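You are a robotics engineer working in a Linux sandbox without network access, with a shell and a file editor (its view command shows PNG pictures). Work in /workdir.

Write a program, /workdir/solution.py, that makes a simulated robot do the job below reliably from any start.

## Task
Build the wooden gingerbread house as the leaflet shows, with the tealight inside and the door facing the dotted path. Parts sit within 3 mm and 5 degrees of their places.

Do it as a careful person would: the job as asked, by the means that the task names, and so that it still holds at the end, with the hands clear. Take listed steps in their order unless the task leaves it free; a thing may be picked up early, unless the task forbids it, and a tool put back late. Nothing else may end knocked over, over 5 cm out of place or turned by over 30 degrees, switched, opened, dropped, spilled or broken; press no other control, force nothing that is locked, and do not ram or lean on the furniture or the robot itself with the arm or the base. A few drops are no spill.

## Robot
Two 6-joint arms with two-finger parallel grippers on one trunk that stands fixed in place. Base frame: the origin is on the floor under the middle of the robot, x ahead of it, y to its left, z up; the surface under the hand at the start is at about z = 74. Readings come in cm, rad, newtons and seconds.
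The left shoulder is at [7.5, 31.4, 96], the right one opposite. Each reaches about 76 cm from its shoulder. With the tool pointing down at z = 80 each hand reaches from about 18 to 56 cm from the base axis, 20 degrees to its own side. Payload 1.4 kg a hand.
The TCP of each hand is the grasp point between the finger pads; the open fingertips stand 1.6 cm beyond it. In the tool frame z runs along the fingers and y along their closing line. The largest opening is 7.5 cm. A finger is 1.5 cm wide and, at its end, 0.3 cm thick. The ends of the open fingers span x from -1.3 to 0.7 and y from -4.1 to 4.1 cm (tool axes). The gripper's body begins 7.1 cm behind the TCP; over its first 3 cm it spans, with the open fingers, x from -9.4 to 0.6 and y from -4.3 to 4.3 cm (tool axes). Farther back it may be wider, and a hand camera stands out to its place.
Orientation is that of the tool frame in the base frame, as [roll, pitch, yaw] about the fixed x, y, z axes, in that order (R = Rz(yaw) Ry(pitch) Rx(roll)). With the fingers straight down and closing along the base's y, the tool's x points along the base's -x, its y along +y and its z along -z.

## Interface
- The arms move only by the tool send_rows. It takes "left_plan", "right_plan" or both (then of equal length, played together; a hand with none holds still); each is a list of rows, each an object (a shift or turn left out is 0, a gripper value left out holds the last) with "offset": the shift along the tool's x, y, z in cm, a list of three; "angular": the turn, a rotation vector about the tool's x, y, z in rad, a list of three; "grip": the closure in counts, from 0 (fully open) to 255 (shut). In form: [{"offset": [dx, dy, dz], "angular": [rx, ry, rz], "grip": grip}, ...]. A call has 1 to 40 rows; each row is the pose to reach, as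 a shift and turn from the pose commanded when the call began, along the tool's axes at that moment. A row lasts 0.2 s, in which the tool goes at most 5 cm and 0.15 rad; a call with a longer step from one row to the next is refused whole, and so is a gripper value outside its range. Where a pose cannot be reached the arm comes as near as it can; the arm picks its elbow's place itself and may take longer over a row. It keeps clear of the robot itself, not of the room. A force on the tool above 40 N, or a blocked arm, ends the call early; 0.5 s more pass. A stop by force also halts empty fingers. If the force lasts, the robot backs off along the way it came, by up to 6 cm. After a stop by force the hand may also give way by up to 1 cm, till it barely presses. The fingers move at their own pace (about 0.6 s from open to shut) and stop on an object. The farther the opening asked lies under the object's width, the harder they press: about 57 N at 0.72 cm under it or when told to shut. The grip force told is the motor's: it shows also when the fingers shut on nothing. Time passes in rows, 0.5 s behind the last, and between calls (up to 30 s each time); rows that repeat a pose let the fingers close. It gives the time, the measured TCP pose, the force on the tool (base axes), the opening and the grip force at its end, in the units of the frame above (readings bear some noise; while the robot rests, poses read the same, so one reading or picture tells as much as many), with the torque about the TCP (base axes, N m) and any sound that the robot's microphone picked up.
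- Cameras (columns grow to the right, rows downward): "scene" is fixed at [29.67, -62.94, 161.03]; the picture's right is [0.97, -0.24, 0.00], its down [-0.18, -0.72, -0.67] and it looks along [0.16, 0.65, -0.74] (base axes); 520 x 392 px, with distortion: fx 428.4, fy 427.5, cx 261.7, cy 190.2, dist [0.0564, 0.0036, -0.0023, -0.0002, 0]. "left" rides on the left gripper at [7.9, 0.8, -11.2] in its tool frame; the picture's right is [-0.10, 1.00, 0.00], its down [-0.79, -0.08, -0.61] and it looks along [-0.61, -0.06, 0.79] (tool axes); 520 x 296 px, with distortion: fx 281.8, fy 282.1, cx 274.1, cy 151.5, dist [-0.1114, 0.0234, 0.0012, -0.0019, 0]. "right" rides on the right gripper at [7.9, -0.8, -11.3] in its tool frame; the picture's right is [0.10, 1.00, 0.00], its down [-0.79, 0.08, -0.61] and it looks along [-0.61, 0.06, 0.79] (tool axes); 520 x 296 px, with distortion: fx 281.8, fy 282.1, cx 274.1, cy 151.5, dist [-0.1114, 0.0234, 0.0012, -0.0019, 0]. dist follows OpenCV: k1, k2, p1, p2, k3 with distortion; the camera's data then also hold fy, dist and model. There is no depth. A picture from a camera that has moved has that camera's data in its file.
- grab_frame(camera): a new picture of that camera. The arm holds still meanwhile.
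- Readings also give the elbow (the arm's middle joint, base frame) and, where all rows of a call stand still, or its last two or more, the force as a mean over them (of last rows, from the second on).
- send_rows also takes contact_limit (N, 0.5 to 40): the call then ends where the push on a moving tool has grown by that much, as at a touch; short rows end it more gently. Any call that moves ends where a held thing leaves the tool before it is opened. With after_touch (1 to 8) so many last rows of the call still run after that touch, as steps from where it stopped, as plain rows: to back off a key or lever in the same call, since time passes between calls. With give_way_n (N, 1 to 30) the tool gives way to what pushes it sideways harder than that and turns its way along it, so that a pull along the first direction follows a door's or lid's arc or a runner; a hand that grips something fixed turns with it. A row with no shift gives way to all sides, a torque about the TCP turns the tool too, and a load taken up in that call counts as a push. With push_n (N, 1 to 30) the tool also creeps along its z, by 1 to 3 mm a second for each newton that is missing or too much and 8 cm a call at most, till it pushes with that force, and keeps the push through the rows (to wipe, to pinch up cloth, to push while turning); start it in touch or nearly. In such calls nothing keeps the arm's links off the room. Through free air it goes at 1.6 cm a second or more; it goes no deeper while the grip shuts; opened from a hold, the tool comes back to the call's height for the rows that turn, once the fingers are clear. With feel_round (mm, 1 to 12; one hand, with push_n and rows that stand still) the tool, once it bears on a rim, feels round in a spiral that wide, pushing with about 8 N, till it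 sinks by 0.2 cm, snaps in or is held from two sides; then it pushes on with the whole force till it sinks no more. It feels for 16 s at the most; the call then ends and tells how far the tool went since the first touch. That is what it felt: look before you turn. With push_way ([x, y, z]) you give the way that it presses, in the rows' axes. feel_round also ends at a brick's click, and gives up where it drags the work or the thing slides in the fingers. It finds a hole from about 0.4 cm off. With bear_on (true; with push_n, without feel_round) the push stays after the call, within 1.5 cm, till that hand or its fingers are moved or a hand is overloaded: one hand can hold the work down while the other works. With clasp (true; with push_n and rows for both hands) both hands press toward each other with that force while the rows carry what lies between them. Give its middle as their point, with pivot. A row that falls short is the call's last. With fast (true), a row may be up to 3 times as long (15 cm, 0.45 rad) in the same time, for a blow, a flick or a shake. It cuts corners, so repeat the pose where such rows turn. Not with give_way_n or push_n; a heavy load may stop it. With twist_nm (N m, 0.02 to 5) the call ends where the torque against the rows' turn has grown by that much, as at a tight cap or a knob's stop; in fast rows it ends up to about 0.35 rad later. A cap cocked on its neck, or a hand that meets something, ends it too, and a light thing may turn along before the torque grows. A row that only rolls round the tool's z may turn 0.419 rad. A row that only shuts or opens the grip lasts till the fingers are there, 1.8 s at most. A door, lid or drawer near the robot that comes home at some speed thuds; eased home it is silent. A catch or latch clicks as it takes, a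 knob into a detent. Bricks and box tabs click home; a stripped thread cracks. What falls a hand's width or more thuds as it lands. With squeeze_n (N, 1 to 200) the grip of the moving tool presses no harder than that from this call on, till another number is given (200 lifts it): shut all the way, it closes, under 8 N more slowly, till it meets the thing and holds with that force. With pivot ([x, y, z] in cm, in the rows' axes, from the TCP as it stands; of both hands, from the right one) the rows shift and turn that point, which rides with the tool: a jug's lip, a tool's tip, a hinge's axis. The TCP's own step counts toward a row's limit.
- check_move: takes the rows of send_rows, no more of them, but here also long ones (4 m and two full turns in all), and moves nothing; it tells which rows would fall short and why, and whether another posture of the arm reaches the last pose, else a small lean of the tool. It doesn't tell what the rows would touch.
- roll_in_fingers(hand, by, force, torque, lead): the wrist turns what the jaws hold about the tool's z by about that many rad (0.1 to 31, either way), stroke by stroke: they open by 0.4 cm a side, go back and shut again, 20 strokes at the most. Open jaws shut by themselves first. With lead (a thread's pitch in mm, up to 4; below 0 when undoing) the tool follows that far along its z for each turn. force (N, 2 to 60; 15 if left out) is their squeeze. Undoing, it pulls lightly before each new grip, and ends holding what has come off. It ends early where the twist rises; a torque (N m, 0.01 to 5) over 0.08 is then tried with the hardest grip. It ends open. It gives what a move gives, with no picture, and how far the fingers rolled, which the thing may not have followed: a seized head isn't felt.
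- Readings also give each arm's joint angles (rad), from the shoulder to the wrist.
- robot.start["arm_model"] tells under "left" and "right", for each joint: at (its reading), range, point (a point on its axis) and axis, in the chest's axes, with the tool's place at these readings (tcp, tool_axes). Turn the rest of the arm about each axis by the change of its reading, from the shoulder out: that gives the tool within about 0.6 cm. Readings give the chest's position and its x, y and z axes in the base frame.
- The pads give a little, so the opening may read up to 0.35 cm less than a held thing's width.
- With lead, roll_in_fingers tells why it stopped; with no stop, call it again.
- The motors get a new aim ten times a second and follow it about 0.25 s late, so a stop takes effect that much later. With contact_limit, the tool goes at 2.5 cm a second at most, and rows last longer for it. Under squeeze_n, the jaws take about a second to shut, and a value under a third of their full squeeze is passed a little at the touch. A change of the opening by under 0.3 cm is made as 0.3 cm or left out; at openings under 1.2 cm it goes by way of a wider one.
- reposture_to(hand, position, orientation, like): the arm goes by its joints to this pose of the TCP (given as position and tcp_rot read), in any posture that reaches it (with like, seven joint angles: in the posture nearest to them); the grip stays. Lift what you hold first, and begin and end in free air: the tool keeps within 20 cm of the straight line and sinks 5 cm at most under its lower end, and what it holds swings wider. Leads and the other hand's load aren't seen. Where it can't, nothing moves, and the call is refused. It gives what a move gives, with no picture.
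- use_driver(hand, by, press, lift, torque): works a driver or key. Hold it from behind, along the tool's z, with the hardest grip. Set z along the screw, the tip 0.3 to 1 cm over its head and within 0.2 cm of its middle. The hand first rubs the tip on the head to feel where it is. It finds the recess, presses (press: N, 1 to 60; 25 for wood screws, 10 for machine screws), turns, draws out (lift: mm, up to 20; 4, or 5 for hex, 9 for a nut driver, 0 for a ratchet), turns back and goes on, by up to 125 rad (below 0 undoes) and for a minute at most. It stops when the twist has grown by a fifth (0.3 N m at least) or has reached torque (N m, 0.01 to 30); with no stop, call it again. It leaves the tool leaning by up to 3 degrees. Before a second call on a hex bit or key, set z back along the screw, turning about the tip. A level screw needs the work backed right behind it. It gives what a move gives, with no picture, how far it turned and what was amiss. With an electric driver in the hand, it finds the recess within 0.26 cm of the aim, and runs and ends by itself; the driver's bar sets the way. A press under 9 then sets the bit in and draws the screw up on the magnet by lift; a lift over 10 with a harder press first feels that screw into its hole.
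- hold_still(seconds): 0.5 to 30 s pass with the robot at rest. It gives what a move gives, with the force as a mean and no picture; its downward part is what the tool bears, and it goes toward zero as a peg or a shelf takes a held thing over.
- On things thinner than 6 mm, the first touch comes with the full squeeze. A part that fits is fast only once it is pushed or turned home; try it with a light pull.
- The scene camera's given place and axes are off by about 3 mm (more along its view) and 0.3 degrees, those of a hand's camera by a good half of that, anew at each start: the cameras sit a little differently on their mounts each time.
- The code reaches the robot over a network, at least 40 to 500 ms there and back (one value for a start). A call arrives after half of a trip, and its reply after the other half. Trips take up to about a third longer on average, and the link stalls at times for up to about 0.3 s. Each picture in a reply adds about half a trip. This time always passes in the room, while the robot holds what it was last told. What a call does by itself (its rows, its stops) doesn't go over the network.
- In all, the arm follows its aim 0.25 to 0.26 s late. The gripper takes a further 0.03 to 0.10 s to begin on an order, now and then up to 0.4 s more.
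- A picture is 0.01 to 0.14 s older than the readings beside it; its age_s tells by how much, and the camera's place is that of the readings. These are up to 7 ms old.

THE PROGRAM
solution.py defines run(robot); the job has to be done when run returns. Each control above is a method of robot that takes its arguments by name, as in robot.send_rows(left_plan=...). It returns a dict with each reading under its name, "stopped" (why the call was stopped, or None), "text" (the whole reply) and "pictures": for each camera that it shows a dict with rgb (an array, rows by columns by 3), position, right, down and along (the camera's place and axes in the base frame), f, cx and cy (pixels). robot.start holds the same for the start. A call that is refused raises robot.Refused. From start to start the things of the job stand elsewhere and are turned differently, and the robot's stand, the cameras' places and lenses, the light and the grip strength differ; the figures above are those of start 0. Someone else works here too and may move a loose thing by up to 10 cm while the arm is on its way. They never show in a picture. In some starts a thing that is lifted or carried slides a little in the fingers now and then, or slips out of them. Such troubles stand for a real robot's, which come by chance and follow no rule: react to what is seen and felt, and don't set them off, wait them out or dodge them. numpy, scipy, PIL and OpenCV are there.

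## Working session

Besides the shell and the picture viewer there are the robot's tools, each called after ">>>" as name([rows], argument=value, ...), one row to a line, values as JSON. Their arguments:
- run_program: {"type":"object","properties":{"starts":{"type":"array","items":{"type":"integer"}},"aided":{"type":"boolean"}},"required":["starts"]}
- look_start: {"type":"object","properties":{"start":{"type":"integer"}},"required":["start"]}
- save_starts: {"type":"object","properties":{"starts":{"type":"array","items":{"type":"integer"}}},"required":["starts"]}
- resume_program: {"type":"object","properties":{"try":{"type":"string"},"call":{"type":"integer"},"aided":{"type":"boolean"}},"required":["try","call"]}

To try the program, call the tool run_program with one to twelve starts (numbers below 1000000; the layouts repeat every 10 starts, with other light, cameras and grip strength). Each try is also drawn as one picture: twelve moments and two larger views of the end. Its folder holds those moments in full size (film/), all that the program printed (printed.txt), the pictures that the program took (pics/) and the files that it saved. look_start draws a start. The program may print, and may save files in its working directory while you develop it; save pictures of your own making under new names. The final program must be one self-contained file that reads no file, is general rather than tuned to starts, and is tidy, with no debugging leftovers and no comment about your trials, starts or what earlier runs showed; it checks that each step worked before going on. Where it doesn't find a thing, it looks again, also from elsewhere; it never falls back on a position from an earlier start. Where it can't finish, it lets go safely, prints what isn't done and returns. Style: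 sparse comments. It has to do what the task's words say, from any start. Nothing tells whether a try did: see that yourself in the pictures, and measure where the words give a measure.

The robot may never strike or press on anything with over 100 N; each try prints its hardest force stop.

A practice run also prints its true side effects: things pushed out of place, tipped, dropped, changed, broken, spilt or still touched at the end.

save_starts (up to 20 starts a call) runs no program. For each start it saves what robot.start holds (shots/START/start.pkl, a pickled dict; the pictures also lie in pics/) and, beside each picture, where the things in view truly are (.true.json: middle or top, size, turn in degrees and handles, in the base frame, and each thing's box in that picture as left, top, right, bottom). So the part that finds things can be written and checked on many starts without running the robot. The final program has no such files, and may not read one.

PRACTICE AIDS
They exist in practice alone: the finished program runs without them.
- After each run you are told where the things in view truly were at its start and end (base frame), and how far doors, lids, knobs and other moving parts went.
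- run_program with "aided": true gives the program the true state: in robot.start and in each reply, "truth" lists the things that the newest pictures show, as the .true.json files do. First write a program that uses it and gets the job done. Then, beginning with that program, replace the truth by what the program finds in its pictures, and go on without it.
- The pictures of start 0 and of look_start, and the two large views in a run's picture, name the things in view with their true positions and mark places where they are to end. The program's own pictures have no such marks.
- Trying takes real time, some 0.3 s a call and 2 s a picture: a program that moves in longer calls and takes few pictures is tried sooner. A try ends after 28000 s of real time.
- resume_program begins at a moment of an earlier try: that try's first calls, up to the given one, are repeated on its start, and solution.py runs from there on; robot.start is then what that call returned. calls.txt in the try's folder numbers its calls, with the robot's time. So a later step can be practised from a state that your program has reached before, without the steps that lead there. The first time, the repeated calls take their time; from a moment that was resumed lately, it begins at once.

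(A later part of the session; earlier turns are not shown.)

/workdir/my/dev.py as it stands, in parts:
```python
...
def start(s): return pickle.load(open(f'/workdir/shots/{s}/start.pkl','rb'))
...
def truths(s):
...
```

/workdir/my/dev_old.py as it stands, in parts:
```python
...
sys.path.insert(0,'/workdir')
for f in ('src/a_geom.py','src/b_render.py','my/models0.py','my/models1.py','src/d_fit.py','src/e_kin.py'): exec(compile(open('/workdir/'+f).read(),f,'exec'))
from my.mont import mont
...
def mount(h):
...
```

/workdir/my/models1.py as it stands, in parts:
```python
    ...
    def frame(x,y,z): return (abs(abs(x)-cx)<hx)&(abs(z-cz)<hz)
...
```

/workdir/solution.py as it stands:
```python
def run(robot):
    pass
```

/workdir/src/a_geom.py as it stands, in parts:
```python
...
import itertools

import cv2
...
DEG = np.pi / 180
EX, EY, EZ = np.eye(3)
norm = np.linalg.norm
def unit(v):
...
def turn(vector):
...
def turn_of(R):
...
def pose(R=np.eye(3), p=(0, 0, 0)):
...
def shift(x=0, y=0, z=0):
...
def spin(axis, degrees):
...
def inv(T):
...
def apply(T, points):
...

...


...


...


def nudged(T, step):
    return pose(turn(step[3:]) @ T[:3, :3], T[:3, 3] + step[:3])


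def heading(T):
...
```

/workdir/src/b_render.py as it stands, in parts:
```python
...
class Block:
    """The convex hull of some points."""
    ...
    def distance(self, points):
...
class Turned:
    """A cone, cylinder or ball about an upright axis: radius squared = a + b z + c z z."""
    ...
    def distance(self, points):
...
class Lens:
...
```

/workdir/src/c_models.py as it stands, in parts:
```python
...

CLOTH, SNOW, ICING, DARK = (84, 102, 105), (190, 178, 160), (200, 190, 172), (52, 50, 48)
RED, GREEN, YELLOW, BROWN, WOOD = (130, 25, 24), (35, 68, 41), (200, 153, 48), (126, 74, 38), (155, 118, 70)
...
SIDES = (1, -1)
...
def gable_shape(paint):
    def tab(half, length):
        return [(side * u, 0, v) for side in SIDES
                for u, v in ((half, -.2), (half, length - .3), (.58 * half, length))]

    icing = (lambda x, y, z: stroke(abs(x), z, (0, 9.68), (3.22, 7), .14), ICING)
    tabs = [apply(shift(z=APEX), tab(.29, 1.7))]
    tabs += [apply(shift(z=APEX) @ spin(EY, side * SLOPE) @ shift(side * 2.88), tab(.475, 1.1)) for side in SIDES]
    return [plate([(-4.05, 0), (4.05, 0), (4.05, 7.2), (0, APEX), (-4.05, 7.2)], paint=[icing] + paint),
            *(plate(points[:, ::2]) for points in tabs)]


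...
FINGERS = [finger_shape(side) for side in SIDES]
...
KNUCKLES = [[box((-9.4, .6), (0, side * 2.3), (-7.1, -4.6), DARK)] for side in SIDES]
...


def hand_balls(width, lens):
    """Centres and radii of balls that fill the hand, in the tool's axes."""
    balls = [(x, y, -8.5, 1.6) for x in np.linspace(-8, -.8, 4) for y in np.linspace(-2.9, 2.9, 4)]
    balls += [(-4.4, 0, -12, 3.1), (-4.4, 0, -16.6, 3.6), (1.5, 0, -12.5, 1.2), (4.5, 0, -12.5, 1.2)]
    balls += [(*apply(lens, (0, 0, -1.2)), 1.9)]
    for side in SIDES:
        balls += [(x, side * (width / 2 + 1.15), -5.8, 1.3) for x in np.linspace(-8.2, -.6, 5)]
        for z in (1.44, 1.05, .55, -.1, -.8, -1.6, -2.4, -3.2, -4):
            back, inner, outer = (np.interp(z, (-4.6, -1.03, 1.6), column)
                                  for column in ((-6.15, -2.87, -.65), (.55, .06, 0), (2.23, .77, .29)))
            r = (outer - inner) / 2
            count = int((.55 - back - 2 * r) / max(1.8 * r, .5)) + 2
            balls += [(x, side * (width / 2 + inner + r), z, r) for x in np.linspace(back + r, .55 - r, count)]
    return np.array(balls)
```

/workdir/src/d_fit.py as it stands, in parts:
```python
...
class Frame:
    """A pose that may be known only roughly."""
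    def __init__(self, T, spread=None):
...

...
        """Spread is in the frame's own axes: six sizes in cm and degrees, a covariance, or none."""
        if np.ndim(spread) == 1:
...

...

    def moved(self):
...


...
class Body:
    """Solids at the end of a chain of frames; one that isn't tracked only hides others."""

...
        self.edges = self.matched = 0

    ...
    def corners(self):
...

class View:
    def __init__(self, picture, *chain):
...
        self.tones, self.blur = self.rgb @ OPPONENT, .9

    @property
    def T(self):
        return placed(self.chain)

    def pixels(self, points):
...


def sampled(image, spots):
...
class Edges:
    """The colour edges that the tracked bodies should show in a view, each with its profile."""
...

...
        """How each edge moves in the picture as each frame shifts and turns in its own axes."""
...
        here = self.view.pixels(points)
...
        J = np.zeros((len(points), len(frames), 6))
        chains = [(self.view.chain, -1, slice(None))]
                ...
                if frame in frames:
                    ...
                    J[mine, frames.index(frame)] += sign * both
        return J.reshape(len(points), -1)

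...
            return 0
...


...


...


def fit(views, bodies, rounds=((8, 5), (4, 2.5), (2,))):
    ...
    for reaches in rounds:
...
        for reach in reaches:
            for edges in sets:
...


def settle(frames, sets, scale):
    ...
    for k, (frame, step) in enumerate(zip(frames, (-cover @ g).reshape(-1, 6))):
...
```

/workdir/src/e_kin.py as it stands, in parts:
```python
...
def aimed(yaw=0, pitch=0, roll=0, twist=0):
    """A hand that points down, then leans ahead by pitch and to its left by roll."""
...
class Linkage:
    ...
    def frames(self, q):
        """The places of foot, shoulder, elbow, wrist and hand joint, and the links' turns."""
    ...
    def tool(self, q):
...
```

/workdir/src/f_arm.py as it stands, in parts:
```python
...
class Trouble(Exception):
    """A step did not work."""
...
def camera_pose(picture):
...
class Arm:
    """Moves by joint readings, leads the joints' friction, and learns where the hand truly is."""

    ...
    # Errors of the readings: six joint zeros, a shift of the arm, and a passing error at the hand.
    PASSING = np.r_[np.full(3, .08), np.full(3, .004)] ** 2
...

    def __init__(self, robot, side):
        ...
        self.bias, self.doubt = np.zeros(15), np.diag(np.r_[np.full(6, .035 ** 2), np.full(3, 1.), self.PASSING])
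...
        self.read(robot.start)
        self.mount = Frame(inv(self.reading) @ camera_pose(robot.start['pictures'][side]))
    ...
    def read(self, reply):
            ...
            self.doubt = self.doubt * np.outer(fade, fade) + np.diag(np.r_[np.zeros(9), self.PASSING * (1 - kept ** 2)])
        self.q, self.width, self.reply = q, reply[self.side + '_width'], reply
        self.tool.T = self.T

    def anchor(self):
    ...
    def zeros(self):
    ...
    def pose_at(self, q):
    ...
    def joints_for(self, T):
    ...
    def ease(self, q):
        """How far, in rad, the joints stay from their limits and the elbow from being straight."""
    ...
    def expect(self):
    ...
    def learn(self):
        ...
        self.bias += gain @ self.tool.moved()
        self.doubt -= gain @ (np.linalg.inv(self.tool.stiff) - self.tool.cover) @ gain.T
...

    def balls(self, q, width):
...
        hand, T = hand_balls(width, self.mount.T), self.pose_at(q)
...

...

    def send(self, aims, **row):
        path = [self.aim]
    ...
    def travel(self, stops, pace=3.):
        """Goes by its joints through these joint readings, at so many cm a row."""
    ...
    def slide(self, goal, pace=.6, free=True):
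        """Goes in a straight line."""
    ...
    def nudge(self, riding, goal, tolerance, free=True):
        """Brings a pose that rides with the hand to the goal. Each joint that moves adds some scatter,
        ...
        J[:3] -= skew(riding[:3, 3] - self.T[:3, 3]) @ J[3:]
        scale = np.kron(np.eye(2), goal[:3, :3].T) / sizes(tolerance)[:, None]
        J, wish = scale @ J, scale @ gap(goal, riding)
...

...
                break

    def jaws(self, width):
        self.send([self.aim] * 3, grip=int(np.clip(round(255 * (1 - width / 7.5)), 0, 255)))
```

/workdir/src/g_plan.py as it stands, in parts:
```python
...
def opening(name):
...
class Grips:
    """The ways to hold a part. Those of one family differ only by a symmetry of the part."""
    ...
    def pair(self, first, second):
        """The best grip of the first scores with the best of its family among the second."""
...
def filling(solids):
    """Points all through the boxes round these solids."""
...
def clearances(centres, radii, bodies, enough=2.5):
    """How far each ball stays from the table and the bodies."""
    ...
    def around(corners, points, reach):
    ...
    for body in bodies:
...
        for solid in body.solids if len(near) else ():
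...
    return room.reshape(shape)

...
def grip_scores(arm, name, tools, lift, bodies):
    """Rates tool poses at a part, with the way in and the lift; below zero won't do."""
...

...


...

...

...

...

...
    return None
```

```bash
cd /workdir; python - <<'EOF'
import re
p='src/d_fit.py';s=open(p).read()
a=s.index('def balanced(');b=s.index('class View:')
s=s[:a]+s[b:]
s=s.replace("""        self.lens, self.chain, self.rgb = Lens.of(picture), chain, balanced(picture['rgb'])
""","""        self.lens, self.chain, self.rgb = Lens.of(picture), chain, picture['rgb'].astype(np.float32)
""")
s=s.replace('''    def loosen(self, spread):
        """Spread is in the frame's own axes: six sizes in cm and degrees, a covariance, or none."""
        if np.ndim(spread) == 1:
            spread = np.diag(np.multiply(spread, [1, 1, 1, DEG, DEG, DEG]) ** 2)
        self.prior, self.cover, self.stiff = self.T, spread, None if spread is None else np.linalg.inv(spread)

''','''    def loosen(self, spread, prior=None):
        """Spread is in the frame's own axes: six sizes in cm and degrees, a covariance, or none."""
        if np.ndim(spread) == 1:
            spread = np.diag(sizes(spread) ** 2)
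        self.prior = self.T if prior is None else prior
        self.cover, self.stiff = spread, None if spread is None else np.linalg.inv(spread)

    def step(self, by):
        self.T = self.T @ nudged(np.eye(4), by)

''')
s=s.replace('''        off = inv(self.prior) @ self.T
        return np.r_[off[:3, 3], turn_of(off)]
''','''        return offset(self.prior, self.T)
''')
s=s.replace('''    def __init__(self, solids, *chain, tracked=True):
        self.solids, self.chain, self.tracked = solids, chain, tracked
''','''    def __init__(self, solids, *chain, tracked=True, margin=0):
        self.solids, self.chain, self.tracked, self.margin = solids, chain, tracked, margin
''')
s=s.replace('''    def slopes(self, frames):
        """How each edge moves in the picture as each frame shifts and turns in its own axes."""
        points = self.points()
        here = self.view.pixels(points)
        pull = np.stack([((self.view.pixels(points + .01 * e) - here) * self.normal).sum(1) / .01
                         for e in np.eye(3)], 1)
''','''    def slopes(self, frames, way=None):
        """How each edge moves in the picture as each frame shifts and turns in its own axes."""
        points, way = self.points(), self.normal if way is None else way
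        here = self.view.pixels(points)
        pull = np.stack([((self.view.pixels(points + .01 * e) - here) * way).sum(1) / .01 for e in np.eye(3)], 1)
''')
s=s.replace('''        return J.reshape(len(points), -1)

''','''        return J.reshape(len(points), -1)

    def likeness(self, frame, steps, width):
        """Counts, for each of many steps of a frame, the edges that would meet their like in the picture."""
        motion = np.stack([self.slopes([frame], way) for way in np.eye(2)], 1)
        some = np.random.default_rng(0).permutation(np.flatnonzero(motion.any((1, 2))))[:200]
        if not len(some):
            return 0
        spots = self.spot[some] + (steps @ motion[some].reshape(-1, 6).T).reshape(len(steps), -1, 2)
        tones, across = cv2.GaussianBlur(self.view.tones, (0, 0), width / 2), width * self.normal[some]
        seen = sampled(tones, spots + across) - sampled(tones, spots - across)
        wanted = self.profile[some, -3] - self.profile[some, 2]
        wanted /= norm(wanted, axis=1)[:, None] + .1
        return (np.clip((seen * wanted).sum(2) / np.sqrt((seen * seen).sum(2) + .03), 0, 1) ** 2).sum(1)


def edge_sets(views, bodies):
    return [edges for edges in (Edges(view, bodies) for view in views) if len(edges.owner)]


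def hunt(views, bodies, frame, count=2500):
    """Tries many poses of a frame that is too loose for a fit, and keeps the likeliest."""
    sets, rng, steps = edge_sets(views, bodies), np.random.default_rng(0), np.zeros((1, 6))
    scatter = np.linalg.cholesky(np.linalg.inv(frame.stiff)).T
    for size, width in ((1.3, 3.5), (.45, 2.5), (.2, 2), (.08, 1.5)):
        tries = steps[rng.integers(len(steps), size=count)] + size * rng.normal(size=(count, 6)) @ scatter
        steps = np.vstack([steps, tries])
        score = sum(edges.likeness(frame, steps, width) for edges in sets) - .3 * (steps @ frame.stiff * steps).sum(1)
        steps = steps[np.argsort(-score)[:30]]
    frame.step(steps[0])

''')
s=s.replace("        sets = [edges for edges in (Edges(view, bodies) for view in views) if len(edges.owner)]\n        for reach","        sets = edge_sets(views, bodies)\n        for reach")
s=s.replace('''        frame.T, frame.cover = frame.T @ pose(turn(step[3:]), step[:3]), cover[6 * k:6 * k + 6, 6 * k:6 * k + 6]
''','''        frame.step(step)
        frame.cover = cover[6 * k:6 * k + 6, 6 * k:6 * k + 6]
''')
open(p,'w').write(s)

p='src/a_geom.py';s=open(p).read()
s=s.replace('''def nudged(''','''def offset(A, B):
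    """Shift and turn of pose B from pose A, in the axes of A."""
    T = inv(A) @ B
    return np.r_[T[:3, 3], turn_of(T)]


def sizes(six):
    return np.multiply(six, [1, 1, 1, DEG, DEG, DEG])


def nudged(''')
open(p,'w').write(s)

p='src/c_models.py';s=open(p).read()
s=s.replace("(82, 100, 106)","(84, 102, 105)")
s=s.replace("""WRIST = [box((-9.4, .7), (-4.3, 4.3), (-10, -7.1), DARK), Turned(-20, -10, 2.9, 2.9, DARK, at=(-4.4, 0))]
""","""WRIST = [box((-9.4, .7), (-4.3, 4.3), (-10, -7.1), DARK), Turned(-20, -10, 2.9, 2.9, DARK, at=(-4.4, 0)),
         box((-2, 10), (-2.3, 2.3), (-14, -9.8), DARK)]
""")
s=s.replace('''def hand_balls(''','''SHELF = Block(list(itertools.product((-15, 16.5), (-43, 43), (84, 91.5))), DARK)


def hand_balls(''').replace("for side in SIDES]\n\n\nSHELF","for side in SIDES]\nSHELF")
open(p,'w').write(s)

p='src/f_arm.py';s=open(p).read()
a=s.index('    def balls(');b=s.index('    def send(')
s=s[:a]+'''    def balls(self, q, width):
        """Centres and radii of balls that fill the hand, the links and what is held."""
        hand, T = hand_balls(width, self.mount.T), self.pose_at(q)
        if self.held:
            points = apply(self.held.frame.T, filling(self.held.solids))
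            hand = np.vstack([hand, np.c_[points, np.full(len(points), .05)]])
        places, turns = self.linkage.frames(q + self.zeros())
        centres = [hand[:, :3] @ np.swapaxes(T[..., :3, :3], -1, -2) + T[..., None, :3, 3]]
        centres += [link[:, :3] @ np.swapaxes(turns[k], -1, -2) + places[k][..., None, :] + self.bias[6:9]
                    for k, link in self.links.items()]
        return np.concatenate(centres, -2), np.vstack([hand, *self.links.values()])[:, 3]

    def bodies(self, fingers_tracked=False):
        """The arm as it stands, to hide things in pictures and to be kept clear of."""
        places, turns = self.linkage.frames(self.q + self.zeros())
        hidden = dict(tracked=False, margin=1.5)
        bodies = [Body(WRIST, self.tool, **hidden)]
        bodies += [Body(self.hulls[k], Frame(pose(turns[k], places[k] + self.bias[6:9])), **hidden) for k in self.links]
        for side, finger, knuckle in zip(SIDES, FINGERS, KNUCKLES):
            slider = Frame(shift(y=side * self.width / 2))
            bodies += [Body(finger, self.tool, slider, tracked=fingers_tracked, margin=1.5),
                       Body(knuckle, self.tool, slider, **hidden)]
        return bodies

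'''+s[b:]
s=s.replace('''        self.tool = Frame(self.T)
''','''        self.tool = Frame(self.T)
        self.links = {k: np.c_[np.linspace(.25, 1, count)[:, None] * self.linkage.links[k], np.full(count, 4.5)]
                      for k, count in ((1, 5), (2, 5), (3, 2))}
        self.links[3] = np.vstack([self.links[3], [(x, 0, self.linkage.links[3][2], 3.3) for x in (4, 8)]])
        cube = .8 * np.array(list(itertools.product(SIDES, repeat=3)))
        self.hulls = {k: [Block((link[:, None, :3] + link[:, None, 3:] * cube).reshape(-1, 3), DARK)]
                      for k, link in self.links.items()}
''')
s=s.replace('''        self.doubt -= gain @ (np.linalg.inv(self.tool.stiff) - self.tool.cover) @ gain.T
''','''        self.doubt -= gain @ (np.linalg.inv(self.tool.stiff) - self.tool.cover) @ gain.T
        self.doubt += np.diag(self.DRIFT)
''')
s=s.replace('''    PASSING = np.r_[np.full(3, .08), np.full(3, .004)] ** 2
''','''    PASSING = np.r_[np.full(3, .08), np.full(3, .004)] ** 2
    DRIFT = np.r_[np.full(6, .0003), np.full(3, .015), np.zeros(6)] ** 2
''')
s=s.replace('''        self.q, self.width, self.reply = q, reply[self.side + '_width'], reply
''','''        self.q, self.width, self.reply = q, reply[self.side + '_width'], reply
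        self.tool.T = self.T
''')
s=s.replace("""        self.q, self.slack, self.held = None, 0, None
""","""        self.q, self.slack, self.held, self.tool = None, 0, None, Frame(np.eye(4))
""").replace("        self.tool = Frame(self.T)\n","").replace("        self.lens = Lens.of(robot.start['pictures'][side])\n","")
s=s.replace("np.multiply(tolerance, [1, 1, 1, DEG, DEG, DEG])[:, None]","sizes(tolerance)[:, None]")
s=s.replace('''    def jaws(''','''    def reach(self, riding, goal, tolerance, free=True):
        """Brings a pose, given in the tool's axes, to the goal as well as the readings tell."""
        if (abs(offset(goal, self.T @ riding)) > sizes([.5, .5, .5, 4, 4, 4])).any():
            self.slide(goal @ inv(riding), free=free)
        for _ in range(3):
            if within(goal, self.T @ riding, tolerance, .6) or not self.nudge(self.T @ riding, goal, tolerance, free):
                break

    def jaws(''')
open(p,'w').write(s)

p='src/a_geom.py';s=open(p).read()
s=s.replace('''def nudged(''','''def within(goal, T, tolerance, share=1.):
    return (abs(offset(goal, T)) < share * sizes(tolerance)).all()


def nudged(''')
open(p,'w').write(s)

p='src/g_plan.py';s=open(p).read()
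s=s.replace('''        near = np.flatnonzero(around(body.corners(), centres, radii + enough))
        local = apply(inv(body.T), centres[near])
        for solid in body.solids if len(near) else ():
            close = around(solid.corners, local, radii[near] + room[near])
            room[near[close]] = np.minimum(room[near[close]], solid.distance(local[close]) - radii[near[close]])
''','''        near = np.flatnonzero(around(body.corners(), centres, radii + body.margin + enough))
        local, size = apply(inv(body.T), centres[near]), radii[near] + body.margin
        for solid in body.solids if len(near) else ():
            close = around(solid.corners, local, size + room[near])
            room[near[close]] = np.minimum(room[near[close]], solid.distance(local[close]) - size[close])
''')
a=s.index('def apart(')
s=s[:a]+'''def tucked(arm, swing):
    """The readings of an arm that is drawn in and up."""
    return arm.joints_for(shift(*arm.linkage.foot[:2]) @ spin(EZ, swing) @ shift(27, 0, 102) @ aimed(0, 5))


def route(arm, goal, bodies, wanted=2.):
    """The shortest of some ways to these readings that keeps clear, as a list of stops."""
    ends = np.array([arm.q, goal])
    balls, radii = arm.balls(ends, arm.width)
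    tight = clearances(balls, radii, bodies)

    def length(a, b):
        return norm(arm.pose_at(a)[:3, 3] - arm.pose_at(b)[:3, 3]) + 10 * norm(a - b)

    def detours(q):
        T, swing = arm.pose_at(q), heading(pose(arm.linkage.frames(q)[1][0]))
        ways = [shift(*apply(spin(EZ, swing), (-back, 0, rise))) @ T for rise in (4, 9, 15, 22) for back in (0, 8, 16)]
        stops = [stop for stop in arm.joints_for(np.array(ways + [T @ shift(z=-6)])) if arm.ease(stop) > -.02]
        return [[q]] + [[q, stop] for stop in stops] + [[q, stop, tucked(arm, swing)] for stop in [q] + stops[:3]]

    @functools.cache
    def clear(a, b):
        a, b = np.array(a), np.array(b)
        centres = arm.balls(np.linspace(a, b, int(length(a, b) / 2) + 2), arm.width)[0]
        # Near both ends the way need be no wider than they are.
        allowed = (np.minimum(.8 * tight, tight)[:, None] - .1 + .15 * norm(centres - balls[:, None], axis=-1)).min(0)
        return (clearances(centres, radii, bodies) >= np.minimum(allowed, wanted)).all()

    ways = [[tuple(q) for q in out + back[::-1]] for out in detours(arm.q) for back in detours(goal)]
    ways.sort(key=lambda way: sum(length(*np.array(leg)) + 4 for leg in zip(way, way[1:])))
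    for way in ways:
        if all(clear(*leg) for leg in zip(way, way[1:])):
            return [np.array(b) for a, b in zip(way, way[1:]) if a != b]
    return None
'''
open(p,'w').write(s)
p='src/a_geom.py';s=open(p).read()
s=s.replace("import itertools\n","import functools\nimport itertools\n")
open(p,'w').write(s)
EOF
cat src/f_arm.py | sed -n 20,60p
```

```text
    """Moves by joint readings, leads the joints' friction, and learns where the hand truly is."""

    FRICTION = np.array([.008, .025, .014, .014, .013, .013])
    PLAY = .003
    # Errors of the readings: six joint zeros, a shift of the arm, and a passing error at the hand.
    PASSING = np.r_[np.full(3, .08), np.full(3, .004)] ** 2
    DRIFT = np.r_[np.full(6, .0003), np.full(3, .015), np.zeros(6)] ** 2

    def __init__(self, robot, side):
        self.robot, self.side, self.linkage = robot, side, Linkage(robot.start, side)
        self.drag, self.sag = self.FRICTION.copy(), np.array([0, 0, -.003, -.001, 0, 0])
        self.bias, self.doubt = np.zeros(15), np.diag(np.r_[np.full(6, .035 ** 2), np.full(3, 1.), self.PASSING])
        self.q, self.slack, self.held, self.tool = None, 0, None, Frame(np.eye(4))
        self.read(robot.start)
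        self.mount = Frame(inv(self.reading) @ camera_pose(robot.start['pictures'][side]))
        self.links = {k: np.c_[np.linspace(.25, 1, count)[:, None] * self.linkage.links[k], np.full(count, 4.5)]
                      for k, count in ((1, 5), (2, 5), (3, 2))}
        self.links[3] = np.vstack([self.links[3], [(x, 0, self.linkage.links[3][2], 3.3) for x in (4, 8)]])
        cube = .8 * np.array(list(itertools.product(SIDES, repeat=3)))
        self.hulls = {k: [Block((link[:, None, :3] + link[:, None, 3:] * cube).reshape(-1, 3), DARK)]
                      for k, link in self.links.items()}
        usual = self.slopes(self.linkage.joints(shift(*self.linkage.foot[:2]) @ shift(35, 0, 88) @ aimed()))[:3]
        gain = self.doubt @ usual.T @ np.linalg.inv(usual @ self.doubt @ usual.T + .8 ** 2 * np.eye(3))
        self.doubt -= gain @ usual @ self.doubt
        self.anchor()

    def read(self, reply):
        q = np.array(reply[self.side + '_joint angles'])[JOINTS]
        self.reading = pose(Rotation.from_euler('xyz', reply[self.side + '_tcp_rot']).as_matrix(),
                            reply[self.side + '_position'])
        if self.q is not None:
            self.slack = np.clip(self.slack + self.q[0] - q[0], -self.PLAY, self.PLAY)
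            kept = np.exp(-norm(q - self.q) / .3)
            fade = np.r_[np.ones(9), np.full(6, kept)]
            self.bias *= fade
            self.doubt = self.doubt * np.outer(fade, fade) + np.diag(np.r_[np.zeros(9), self.PASSING * (1 - kept ** 2)])
        self.q, self.width, self.reply = q, reply[self.side + '_width'], reply
        self.tool.T = self.T

    def anchor(self):
        """Sets the commanded pose, which a stop leaves unknown, to where the hand is."""
```

```bash
cd /workdir; python - <<'EOF'
p='src/f_arm.py';s=open(p).read()
s=s.replace('''    def bodies(self, fingers_tracked=False):
        """The arm as it stands, to hide things in pictures and to be kept clear of."""
        places, turns = self.linkage.frames(self.q + self.zeros())
        hidden = dict(tracked=False, margin=1.5)
        bodies = [Body(WRIST, self.tool, **hidden)]
''','''    def bodies(self, q=None, fingers_tracked=False):
        """The arm, to hide things in pictures and to be kept clear of."""
        q, tool = (self.q, self.tool) if q is None else (q, Frame(self.pose_at(q)))
        places, turns = self.linkage.frames(q + self.zeros())
        hidden = dict(tracked=False, margin=1.5)
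        bodies = [Body(WRIST, tool, **hidden)]
''').replace("Body(finger, self.tool, slider","Body(finger, tool, slider").replace("Body(knuckle, self.tool, slider","Body(knuckle, tool, slider")
open(p,'w').write(s)
EOF
cat > src/i_job.py <<'EOF'


# ---------------------------------------------------------------- the job

# How far a piece may be from where it is expected, in cm and degrees along its own axes.
ON_TABLE, IN_HOLDER = (.15, .15, .002, .01, .01, 1), (.3, .06, .02, 3, .3, 1)
IN_HAND, IN_PLACE = (.1, .1, .1, 1, 1, 1), (.1, .1, .08, 1.2, 1.2, 1)
HOVER = .35


def grip_tolerance(name):
    return (.3, .1, .2, 2, 4, 2) if name == 'side wall' else (.15, .1, .15, 2, 4, 8 if name in ROUND else 3)


def fit_tolerance(name):
    if name in ROUND:
        return .08, .08, .15, 2, 2, 30
    return (.1, .1, .15, 1.5, .8, .8) if name in WALLS else (.1, .07, .15, 1, 2, .7)


class Thing(Body):
    """A piece of the kit: on the table, in the holder, in a hand or on the base."""

    def __init__(self, name, T):
        self.name, self.frame = name, Frame(T)
        super().__init__(SHAPES[name], self.frame)
        self.put(None, ON_TABLE)

    def put(self, under, play, home=None):
        self.frame.T = self.T if under is None else inv(under.T) @ self.T
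        self.chain = (self.frame,) if under is None else (under, self.frame)
        self.play, self.home = np.multiply(play, [1, 1, 1, 1, 1, .01 if self.name in ROUND else 1]), home


def knowledge(picture, camera, part, bodies):
    """What a picture from there would tell about the part's pose among the other bodies."""
    eye = Frame(camera)
    edges = Edges(View(picture, eye), [part] + bodies, most=150)
    H = np.diag(np.tile(sizes([1, 1, 1, 10, 10, 10]) ** -2, 2))
    if len(edges.owner):
        J = edges.slopes([part.chain[0], eye]) * np.minimum(edges.strength, 1.2)[:, None]
        H += J.T @ J / 4
    return np.linalg.inv(np.linalg.inv(H)[:6, :6])


class Job:
    def __init__(self, robot):
        self.robot, self.things, self.built = robot, [], []
        self.arms = {side: Arm(robot, side) for side in ('left', 'right')}
        self.scene = Frame(camera_pose(robot.start['pictures']['scene']), (.3, .3, .4, .3, .3, .3))
        self.grips = {name: Grips(name) for name in PINCH}

    def all(self, *names):
        return [thing for thing in self.things if thing.name in names]

    @property
    def base(self):
        return self.all('base')[0]

    def other(self, arm):
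        return next(other for other in self.arms.values() if other is not arm)

    def fixed(self, *left_out):
        return [thing for thing in self.things if thing not in left_out] + [Body([SHELF], Frame(np.eye(4)))]

    # ---- seeing

    def view(self, camera):
        chain = (self.arms[camera].tool, self.arms[camera].mount) if camera in self.arms else (self.scene,)
        return View(self.robot.grab_frame(camera=camera)['pictures'][camera], *chain)

    def bodies(self):
        return self.things + [body for arm in self.arms.values() for body in arm.bodies()]

    def look(self, *cameras):
        views = [self.view(camera) for camera in cameras]
        self.study(views)
        return views

    def study(self, views):
        for thing in self.things:
            thing.frame.loosen(thing.play, thing.home)
        for arm in self.arms.values():
            arm.expect()
        for view in views:
            if len(view.chain) > 1 and np.trace(view.chain[0].cover[3:, 3:]) > (1.2 * DEG) ** 2:
                hunt([view], self.bodies(), view.chain[0])
        fit(views, self.bodies())
        for arm in self.arms.values():
            arm.learn()

    def calibrate(self, arm):
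        """Learns the errors of an arm's readings and of its camera's mount from a few looks at the kit."""
        side, seen = np.sign(arm.linkage.foot[1]), []
        arm.mount.loosen((.15, .15, .15, .2, .2, .2))
        mount = arm.mount.T
        for swing, reach, height, pitch, roll, twist in SURVEY:
            spot = shift(*arm.linkage.foot[:2]) @ spin(EZ, side * swing) @ shift(reach, 0, height)
            self.go(arm, arm.joints_for(spot @ aimed(0, pitch, side * roll, side * twist)))
            arm.mount.loosen(None)
            view, = self.look(arm.side)
            seen.append(view)
        return seen

    # ---- moving

    def go(self, arm, q):
        other = self.other(arm)
        stops = route(arm, q, self.fixed(arm.held) + other.bodies())
        if stops is None and not self.parked(other):
            self.park(other)
            stops = route(arm, q, self.fixed(arm.held) + other.bodies())
        if stops is None:
            raise Trouble(f'{arm.side} arm: no clear way')
        if stops:
            arm.travel(stops)

    def parked(self, arm):
        return abs(arm.q - tucked(arm, 55 * np.sign(arm.linkage.foot[1]))).max() < .1

    def park(self, arm):
        if not self.parked(arm):
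            goal = tucked(arm, 55 * np.sign(arm.linkage.foot[1]))
            stops = route(arm, goal, self.fixed(arm.held) + self.other(arm).bodies())
            if stops is None:
                raise Trouble(f'{arm.side} arm: no clear way back')
            arm.travel(stops)

    def align(self, arm, riding, goal, tolerance, cameras, tries=5):
        """Moves and looks by turns till the hand, or what it holds, is at the goal."""
        for _ in range(tries):
            arm.reach(inv(arm.T) @ riding.T, goal(), tolerance)
            self.look(*cameras)
            if within(goal(), riding.T, tolerance):
                return True
        return False

    def watch(self, arm, part, hover, seat):
        """Puts the other hand's camera where it best sees the part come down."""
        watcher, riding = self.other(arm), inv(part.frame.T)
        poses = arm.joints_for(np.array([hover @ riding, seat @ riding, seat @ riding @ shift(z=-BACK_OFF)]))
        focus = apply(hover, (0, 0, 1))
        sight = pose(np.transpose([EY, EZ, EX])) @ spin(EX, 8)
        cameras = np.array([shift(*focus) @ spin(EZ, azimuth) @ spin(EY, slope) @ shift(-far) @ spin(EX, roll) @ sight
                            for azimuth in range(-120, 121, 15) for slope in range(10, 61, 10)
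                            for far in (24, 29, 35) for roll in (-25, 0, 25)])
        posts = np.vstack([watcher.q, watcher.joints_for(cameras @ inv(watcher.mount.T))])
        posts = posts[watcher.ease(posts) > .03]
        obstacles = self.fixed() + [body for q in (arm.q, *poses) for body in arm.bodies(q)]
        posts = posts[clearances(*watcher.balls(posts, watcher.width), obstacles).min(-1) > 2.4]

        ghost = Body(part.solids, Frame(hover))
        scenery = [Body(thing.solids, Frame(thing.T), tracked=thing is self.base or thing in self.built)
                   for thing in self.things if thing is not part] + arm.bodies(poses[0])
        pictures = self.robot.start['pictures']
        known = knowledge(pictures[arm.side], hover @ riding @ arm.mount.T, ghost, scenery)

        def doubt(q):
            more = knowledge(pictures[watcher.side], watcher.pose_at(q) @ watcher.mount.T, ghost,
                             scenery + watcher.bodies(q))
            spread = np.diag(np.linalg.inv(known + more)) / sizes(fit_tolerance(part.name)) ** 2
            return spread[:5 if part.name in ROUND else 6].sum() * (.6 if (q == watcher.q).all() else 1)

        picks = list(posts[:1])
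        for _ in range(min(24, len(posts) - 1)):
            picks.append(posts[norm(posts[:, None] - np.array(picks), axis=2).min(1).argmax()])
        for q in sorted(picks, key=doubt):
            stops = route(watcher, q, self.fixed() + arm.bodies())
            if stops is not None:
                if stops:
                    watcher.travel(stops)
                return watcher.side
        return 'scene'

    # ---- handling

    def plan(self, arm, part, start, end, lift, drop):
        """The best grip for taking a part from one pose to another, with its score."""
        grips, bodies = self.grips[part.name], self.fixed(part)
        return grips.pair(grip_scores(arm, part.name, start @ grips.taken, lift, bodies),
                          grip_scores(arm, part.name, end @ grips.held, drop, bodies))

    def lift_of(self, part):
        if part in self.built:
            return (part.depth + 1) * part.T[:3, 2]
        return (2.6 if part.name in WALLS else 1.5) * EZ

    def pick(self, arm, part, taken, held):
        name, tolerance = part.name, grip_tolerance(part.name)
        arm.jaws(opening(name))
        self.go(arm, arm.joints_for(part.T @ taken @ shift(z=-2 * BACK_OFF)))
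        self.look(arm.side)
        for back in (BACK_OFF, 0):
            self.align(arm, arm.tool, lambda: part.T @ taken @ shift(z=-back), tolerance, [arm.side])
        arm.jaws(0)
        if not -.45 < arm.width - PINCH[name][1] < .3:
            raise Trouble(f'the {name} is not in the fingers')
        lift = self.lift_of(part)
        part.put(arm.tool, np.multiply(IN_HAND, 2))
        part.frame.T = part.frame.T @ spin(EZ, heading(taken @ inv(held)))
        arm.held = part
        if part in self.built:
            self.built.remove(part)
        arm.slide(shift(*lift) @ arm.T, free=False)
        self.look(arm.side)
        part.put(arm.tool, IN_HAND)

    def seat(self, name, place):
        """A place on the base, as the parts that carry it really stand."""
        under = {'roof panel': WALLS[1:], 'ridge bar': WALLS[1:], 'chimney': ['ridge bar']}.get(name, ())
        carriers = [thing for thing in self.all(*under) if thing in self.built]
        step = np.zeros(6)
        if carriers:
            points = np.array([(place[0, 3], thing.home[1, 3], place[2, 3]) for thing in carriers])
            real = np.array([apply(thing.frame.T @ inv(thing.home), point) for thing, point in zip(carriers, points)])
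            step[:3] = (real - points).mean(0)
            if len(carriers) == 2:
                step[3:] = np.cross(unit(points[1] - points[0]), unit(real[1] - real[0]))
        return self.base.T @ nudged(place, step)

    def insert(self, arm, part, place, depth):
        def seat(height=0):
            return self.seat(part.name, place) @ shift(z=height)

        def lower(height):
            arm.slide(seat(height) @ inv(part.T) @ arm.T, pace=.4, free=False)
            self.look(*cameras)
            return offset(seat(), part.T)[2]

        self.go(arm, arm.joints_for(seat(depth + 1.5) @ inv(part.frame.T)))
        cameras = arm.side, self.watch(arm, part, seat(depth + HOVER), seat())
        self.look(*cameras)
        for attempt in range(5):
            self.align(arm, part, lambda: seat(depth + HOVER), fit_tolerance(part.name), cameras)
            before, height = depth + HOVER, lower(depth - .7)
            while height > .12 and before - height > .2:
                before, height = height, lower(max(height - 2, -.2))
            if height < .3:
                return cameras
            arm.slide(shift(*(depth + HOVER - height) * seat()[:3, 2]) @ arm.T, pace=.4, free=False)
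            self.look(*cameras)
        raise Trouble(f'the {part.name} does not go in')

    def release(self, arm):
        arm.jaws(opening(arm.held.name))
        arm.held = None
        arm.slide(arm.T @ shift(z=-BACK_OFF))

    def build(self, name, place, depth):
        end = self.seat(name, place)
        plans = [(*self.plan(arm, part, part.T, end, self.lift_of(part), (depth + 1.5) * end[:3, 2]), arm, part)
                 for part in self.all(name) if part not in self.built for arm in self.arms.values()]
        score, taken, held, arm, part = max(plans, key=lambda plan: plan[0])
        if score == -np.inf:
            raise Trouble(f'no hand reaches both the {name} and its place')
        self.pick(arm, part, taken, held)
        cameras = self.insert(arm, part, place, depth)
        part.put(self.base.frame, np.multiply(IN_PLACE, 3))
        self.release(arm)
        self.look(*cameras)
        part.put(self.base.frame, IN_PLACE, place)
        part.depth = depth
        self.built.append(part)


SURVEY = [(-25, 28, 100, 5, 0, 0), (-25, 34, 94, 22, 12, -15), (-5, 30, 96, 0, -15, -30)]


def run(robot):
    job = Job(robot)
EOF
mkdir -p dev; cat > dev/hook.py <<'EOF'


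# ================================================================ development only
import pickle, time, traceback, os
np.set_printoptions(precision=2, suppress=True, linewidth=200)
LOG = open('log.txt', 'w', buffering=1)
T0 = time.time()
def say(*a): print('%5.0f c%-4d' % (time.time() - T0, PROXY.count if PROXY else 0), *a, file=LOG)
PROXY = None
SNAPS = open('snaps.pkl', 'wb')
class Proxy:
    def __init__(s, robot): s.robot, s.count, s.start, s.Refused, s.truth, s.pics = robot, 0, robot.start, robot.Refused, {}, []
    def __getattr__(s, name):
        def call(**k):
            s.count += 1
            r = getattr(s.robot, name)(**k)
            if name == 'grab_frame':
                c = k['camera']; s.pics.append((s.count, c, {a: b for a, b in r['pictures'][c].items() if a != 'rgb'})); s.last_truth = r.get('truth')
            elif r.get('stopped') or any('out of reach' in x for x in r): say('STOP', name, r.get('stopped'), [x for x in r if 'out of reach' in x])
            extra = [x for x in r if 'sound' in x or 'heard' in x]
            if extra: say('SOUND', {x: r[x] for x in extra})
            return r
        return call
ARM_KEYS = 'drag sag bias doubt q slack aim width reading'.split()
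def snapshot(job):
    frames = {a.tool: a.side for a in job.arms.values()}; frames.update({t.frame: i for i, t in enumerate(job.things)})
    return pickle.loads(pickle.dumps(dict(
        arms={n: dict({k: getattr(a, k) for k in ARM_KEYS}, tool=a.tool.T, mount=a.mount.T, held=job.things.index(a.held) if a.held else None) for n, a in job.arms.items()},
        things=[dict(name=t.name, T=t.frame.T, under=frames[t.chain[0]] if len(t.chain) > 1 else None, play=t.play, home=t.home, depth=getattr(t, 'depth', 0), edges=t.edges, matched=t.matched) for t in job.things],
        built=[job.things.index(t) for t in job.built], scene=job.scene.T)))
def restore(job, s):
    job.things = [Thing(t['name'], t['T']) for t in s['things']]
    for t, d in zip(job.things, s['things']):
        u = d['under']; t.play, t.home, t.depth = d['play'], d['home'], d['depth']
        if u is not None: t.chain = (job.arms[u].tool if isinstance(u, str) else job.things[u].frame, t.frame)
    for n, d in s['arms'].items():
        a = job.arms[n]
        for k in ARM_KEYS: setattr(a, k, d[k].copy() if hasattr(d[k], 'copy') else d[k])
        a.tool.T, a.mount.T, a.held = d['tool'], d['mount'], None if d['held'] is None else job.things[d['held']]
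    job.built, job.scene.T = [job.things[i] for i in s['built']], s['scene']
def six(v): return '[%s]' % ' '.join(['%.2f' % x for x in v[:3]] + ['%.1f' % (x / DEG) for x in v[3:]])
def wrap(cls, name, before=None, after=None):
    old = getattr(cls, name)
    def new(self, *a, **k):
        x = before(self, *a, **k) if before else None
        r = old(self, *a, **k)
        if after: after(self, x, r, *a, **k)
        return r
    setattr(cls, name, new)
def after_study(job, before, r, views, *a, **k):
    pics = PROXY.pics[-len(views):]
    pickle.dump(dict(kind='look', call=PROXY.count, pics=pics, before=before, after=snapshot(job)), SNAPS); SNAPS.flush()
    say('  look', '+'.join(c for n, c, p in pics), ' '.join('%s:%d/%d' % (t.name[:4] + t.name.split()[-1][0], t.matched, t.edges) for t in job.things if t.edges > 40),
        '|', ' '.join(a.side[0] + six(a.tool.moved()) for a in job.arms.values() if any(c == a.side for n, c, p in pics)), '| base', six(job.base.frame.moved())[:11],
        *['| held' + six(a.held.frame.moved()) for a in job.arms.values() if a.held])
wrap(Job, 'study', lambda job, *a, **k: snapshot(job), after_study)
_within = within
def within(goal, T, tolerance, share=1.):
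    r = _within(goal, T, tolerance, share)
    say('    off' if share == 1 else '      (read)', six(offset(goal, T)), 'ok' if r else '')
    return r
wrap(Job, 'pick', lambda job, arm, part, taken, held: say('PICK', arm.side, part.name, part.T[:3, 3], 'tool z', (part.T @ taken)[:3, 2]))
wrap(Job, 'insert', lambda job, arm, part, place, depth: say('INSERT', part.name))
wrap(Job, 'watch', None, lambda job, x, r, arm, *a: say('  watcher', r, (job.other(arm).T @ job.other(arm).mount.T)[:3, 3], (job.other(arm).T @ job.other(arm).mount.T)[:3, 2]))
wrap(Arm, 'jaws', None, lambda arm, x, r, w: say('  jaws', arm.side, w, '->', arm.width, arm.reply[arm.side + '_gripper_force']))
wrap(Arm, 'travel', None, lambda arm, x, r, stops, **k: say('  travel', arm.side, len(stops), 'to', arm.T[:3, 3], 'qerr', ((arm.q - stops[-1]) * 1000).round().astype(int)))
wrap(Arm, 'slide', lambda arm, goal, **k: offset(goal, arm.T), lambda arm, x, r, goal, **k: say('    slide', six(x), '->', six(offset(goal, arm.T)), 'F', arm.reply[arm.side + '_force']))
def after_seat(job, x, r, name, place):
    for a in job.arms.values():
        if a.held and getattr(job, '_told', None) != PROXY.count and PROXY.pics[-1][0] == PROXY.count: job._told = PROXY.count; say('    part', six(offset(r, a.held.T)))
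wrap(Job, 'seat', None, after_seat)
def mark(job, step):
    pickle.dump(dict(kind='step', step=step, call=PROXY.count, after=snapshot(job), start={k: v for k, v in PROXY.start.items()}), SNAPS); SNAPS.flush()
    say('STEP', step); print('step', step, 'call', PROXY.count, 't %.0f' % (time.time() - T0))
def report(job):
    for t in job.built: say('   built', t.name, six(offset(t.home, t.frame.T)))
def true_things(job):
    import glob, json
    NAMES = {'base': 'base', 'holder': 'holder', 'tealight': 'tealight', 'side wall': 'side wall', 'window gable': 'window gable', 'door gable': 'door gable', 'roof panel': 'roof', 'ridge bar': 'ridge', 'chimney': 'chimney', 'fir': 'fir', 'lamp post': 'lamp'}
    rng = np.random.default_rng(0)
    for name, T in TRUTHS[LAYOUT]:
        job.things.append(Thing(name, np.array(T)))
    for t in job.all(*WALLS):
        t.put(job.all('holder')[0].frame, IN_HOLDER); t.home = t.frame.T
def run(robot):
    global PROXY
    PROXY = Proxy(robot)
    try: experiment(PROXY)
    except Exception: say(traceback.format_exc()); print(traceback.format_exc()[-600:])
    print('calls', PROXY.count, 't %.0f' % (time.time() - T0))
EOF
cat > dev/build.py <<'EOF'
import sys,glob
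src=''.join(open(f).read() for f in sorted(glob.glob('/workdir/src/*.py')))
if len(sys.argv)>1:
    src+=open('/workdir/dev/hook.py').read()+open('/workdir/dev/truths.py').read()+open(sys.argv[1]).read()
compile(src,'s','exec')
open('/workdir/solution.py','w').write(src)
EOF
export OMP_NUM_THREADS=1; python -c "
from my.dev import *
open('dev/truths.py','w').write('TRUTHS='+repr({s:[(k,T.round(4).tolist()) for k,T in truths(s)] for s in range(10)})+'\n')
print([len(truths(s)) for s in range(10)])"
cat > dev/e1.py <<'EOF'
LAYOUT=7
def experiment(robot):
    job=Job(robot);true_things(job)
    for arm in job.arms.values(): job.park(arm)
    job.look('scene')
    for arm in job.arms.values():
        job.calibrate(arm);say('bias',arm.bias[:6]*1000,arm.bias[6:9]);job.park(arm)
    for k,step in enumerate(STEPS[:2]):
        mark(job,k);job.build(*step);report(job)
    mark(job,k+1)
EOF
python dev/build.py dev/e1.py
```

```text
[14, 14, 14, 14, 14, 14, 14, 14, 14, 14]
```

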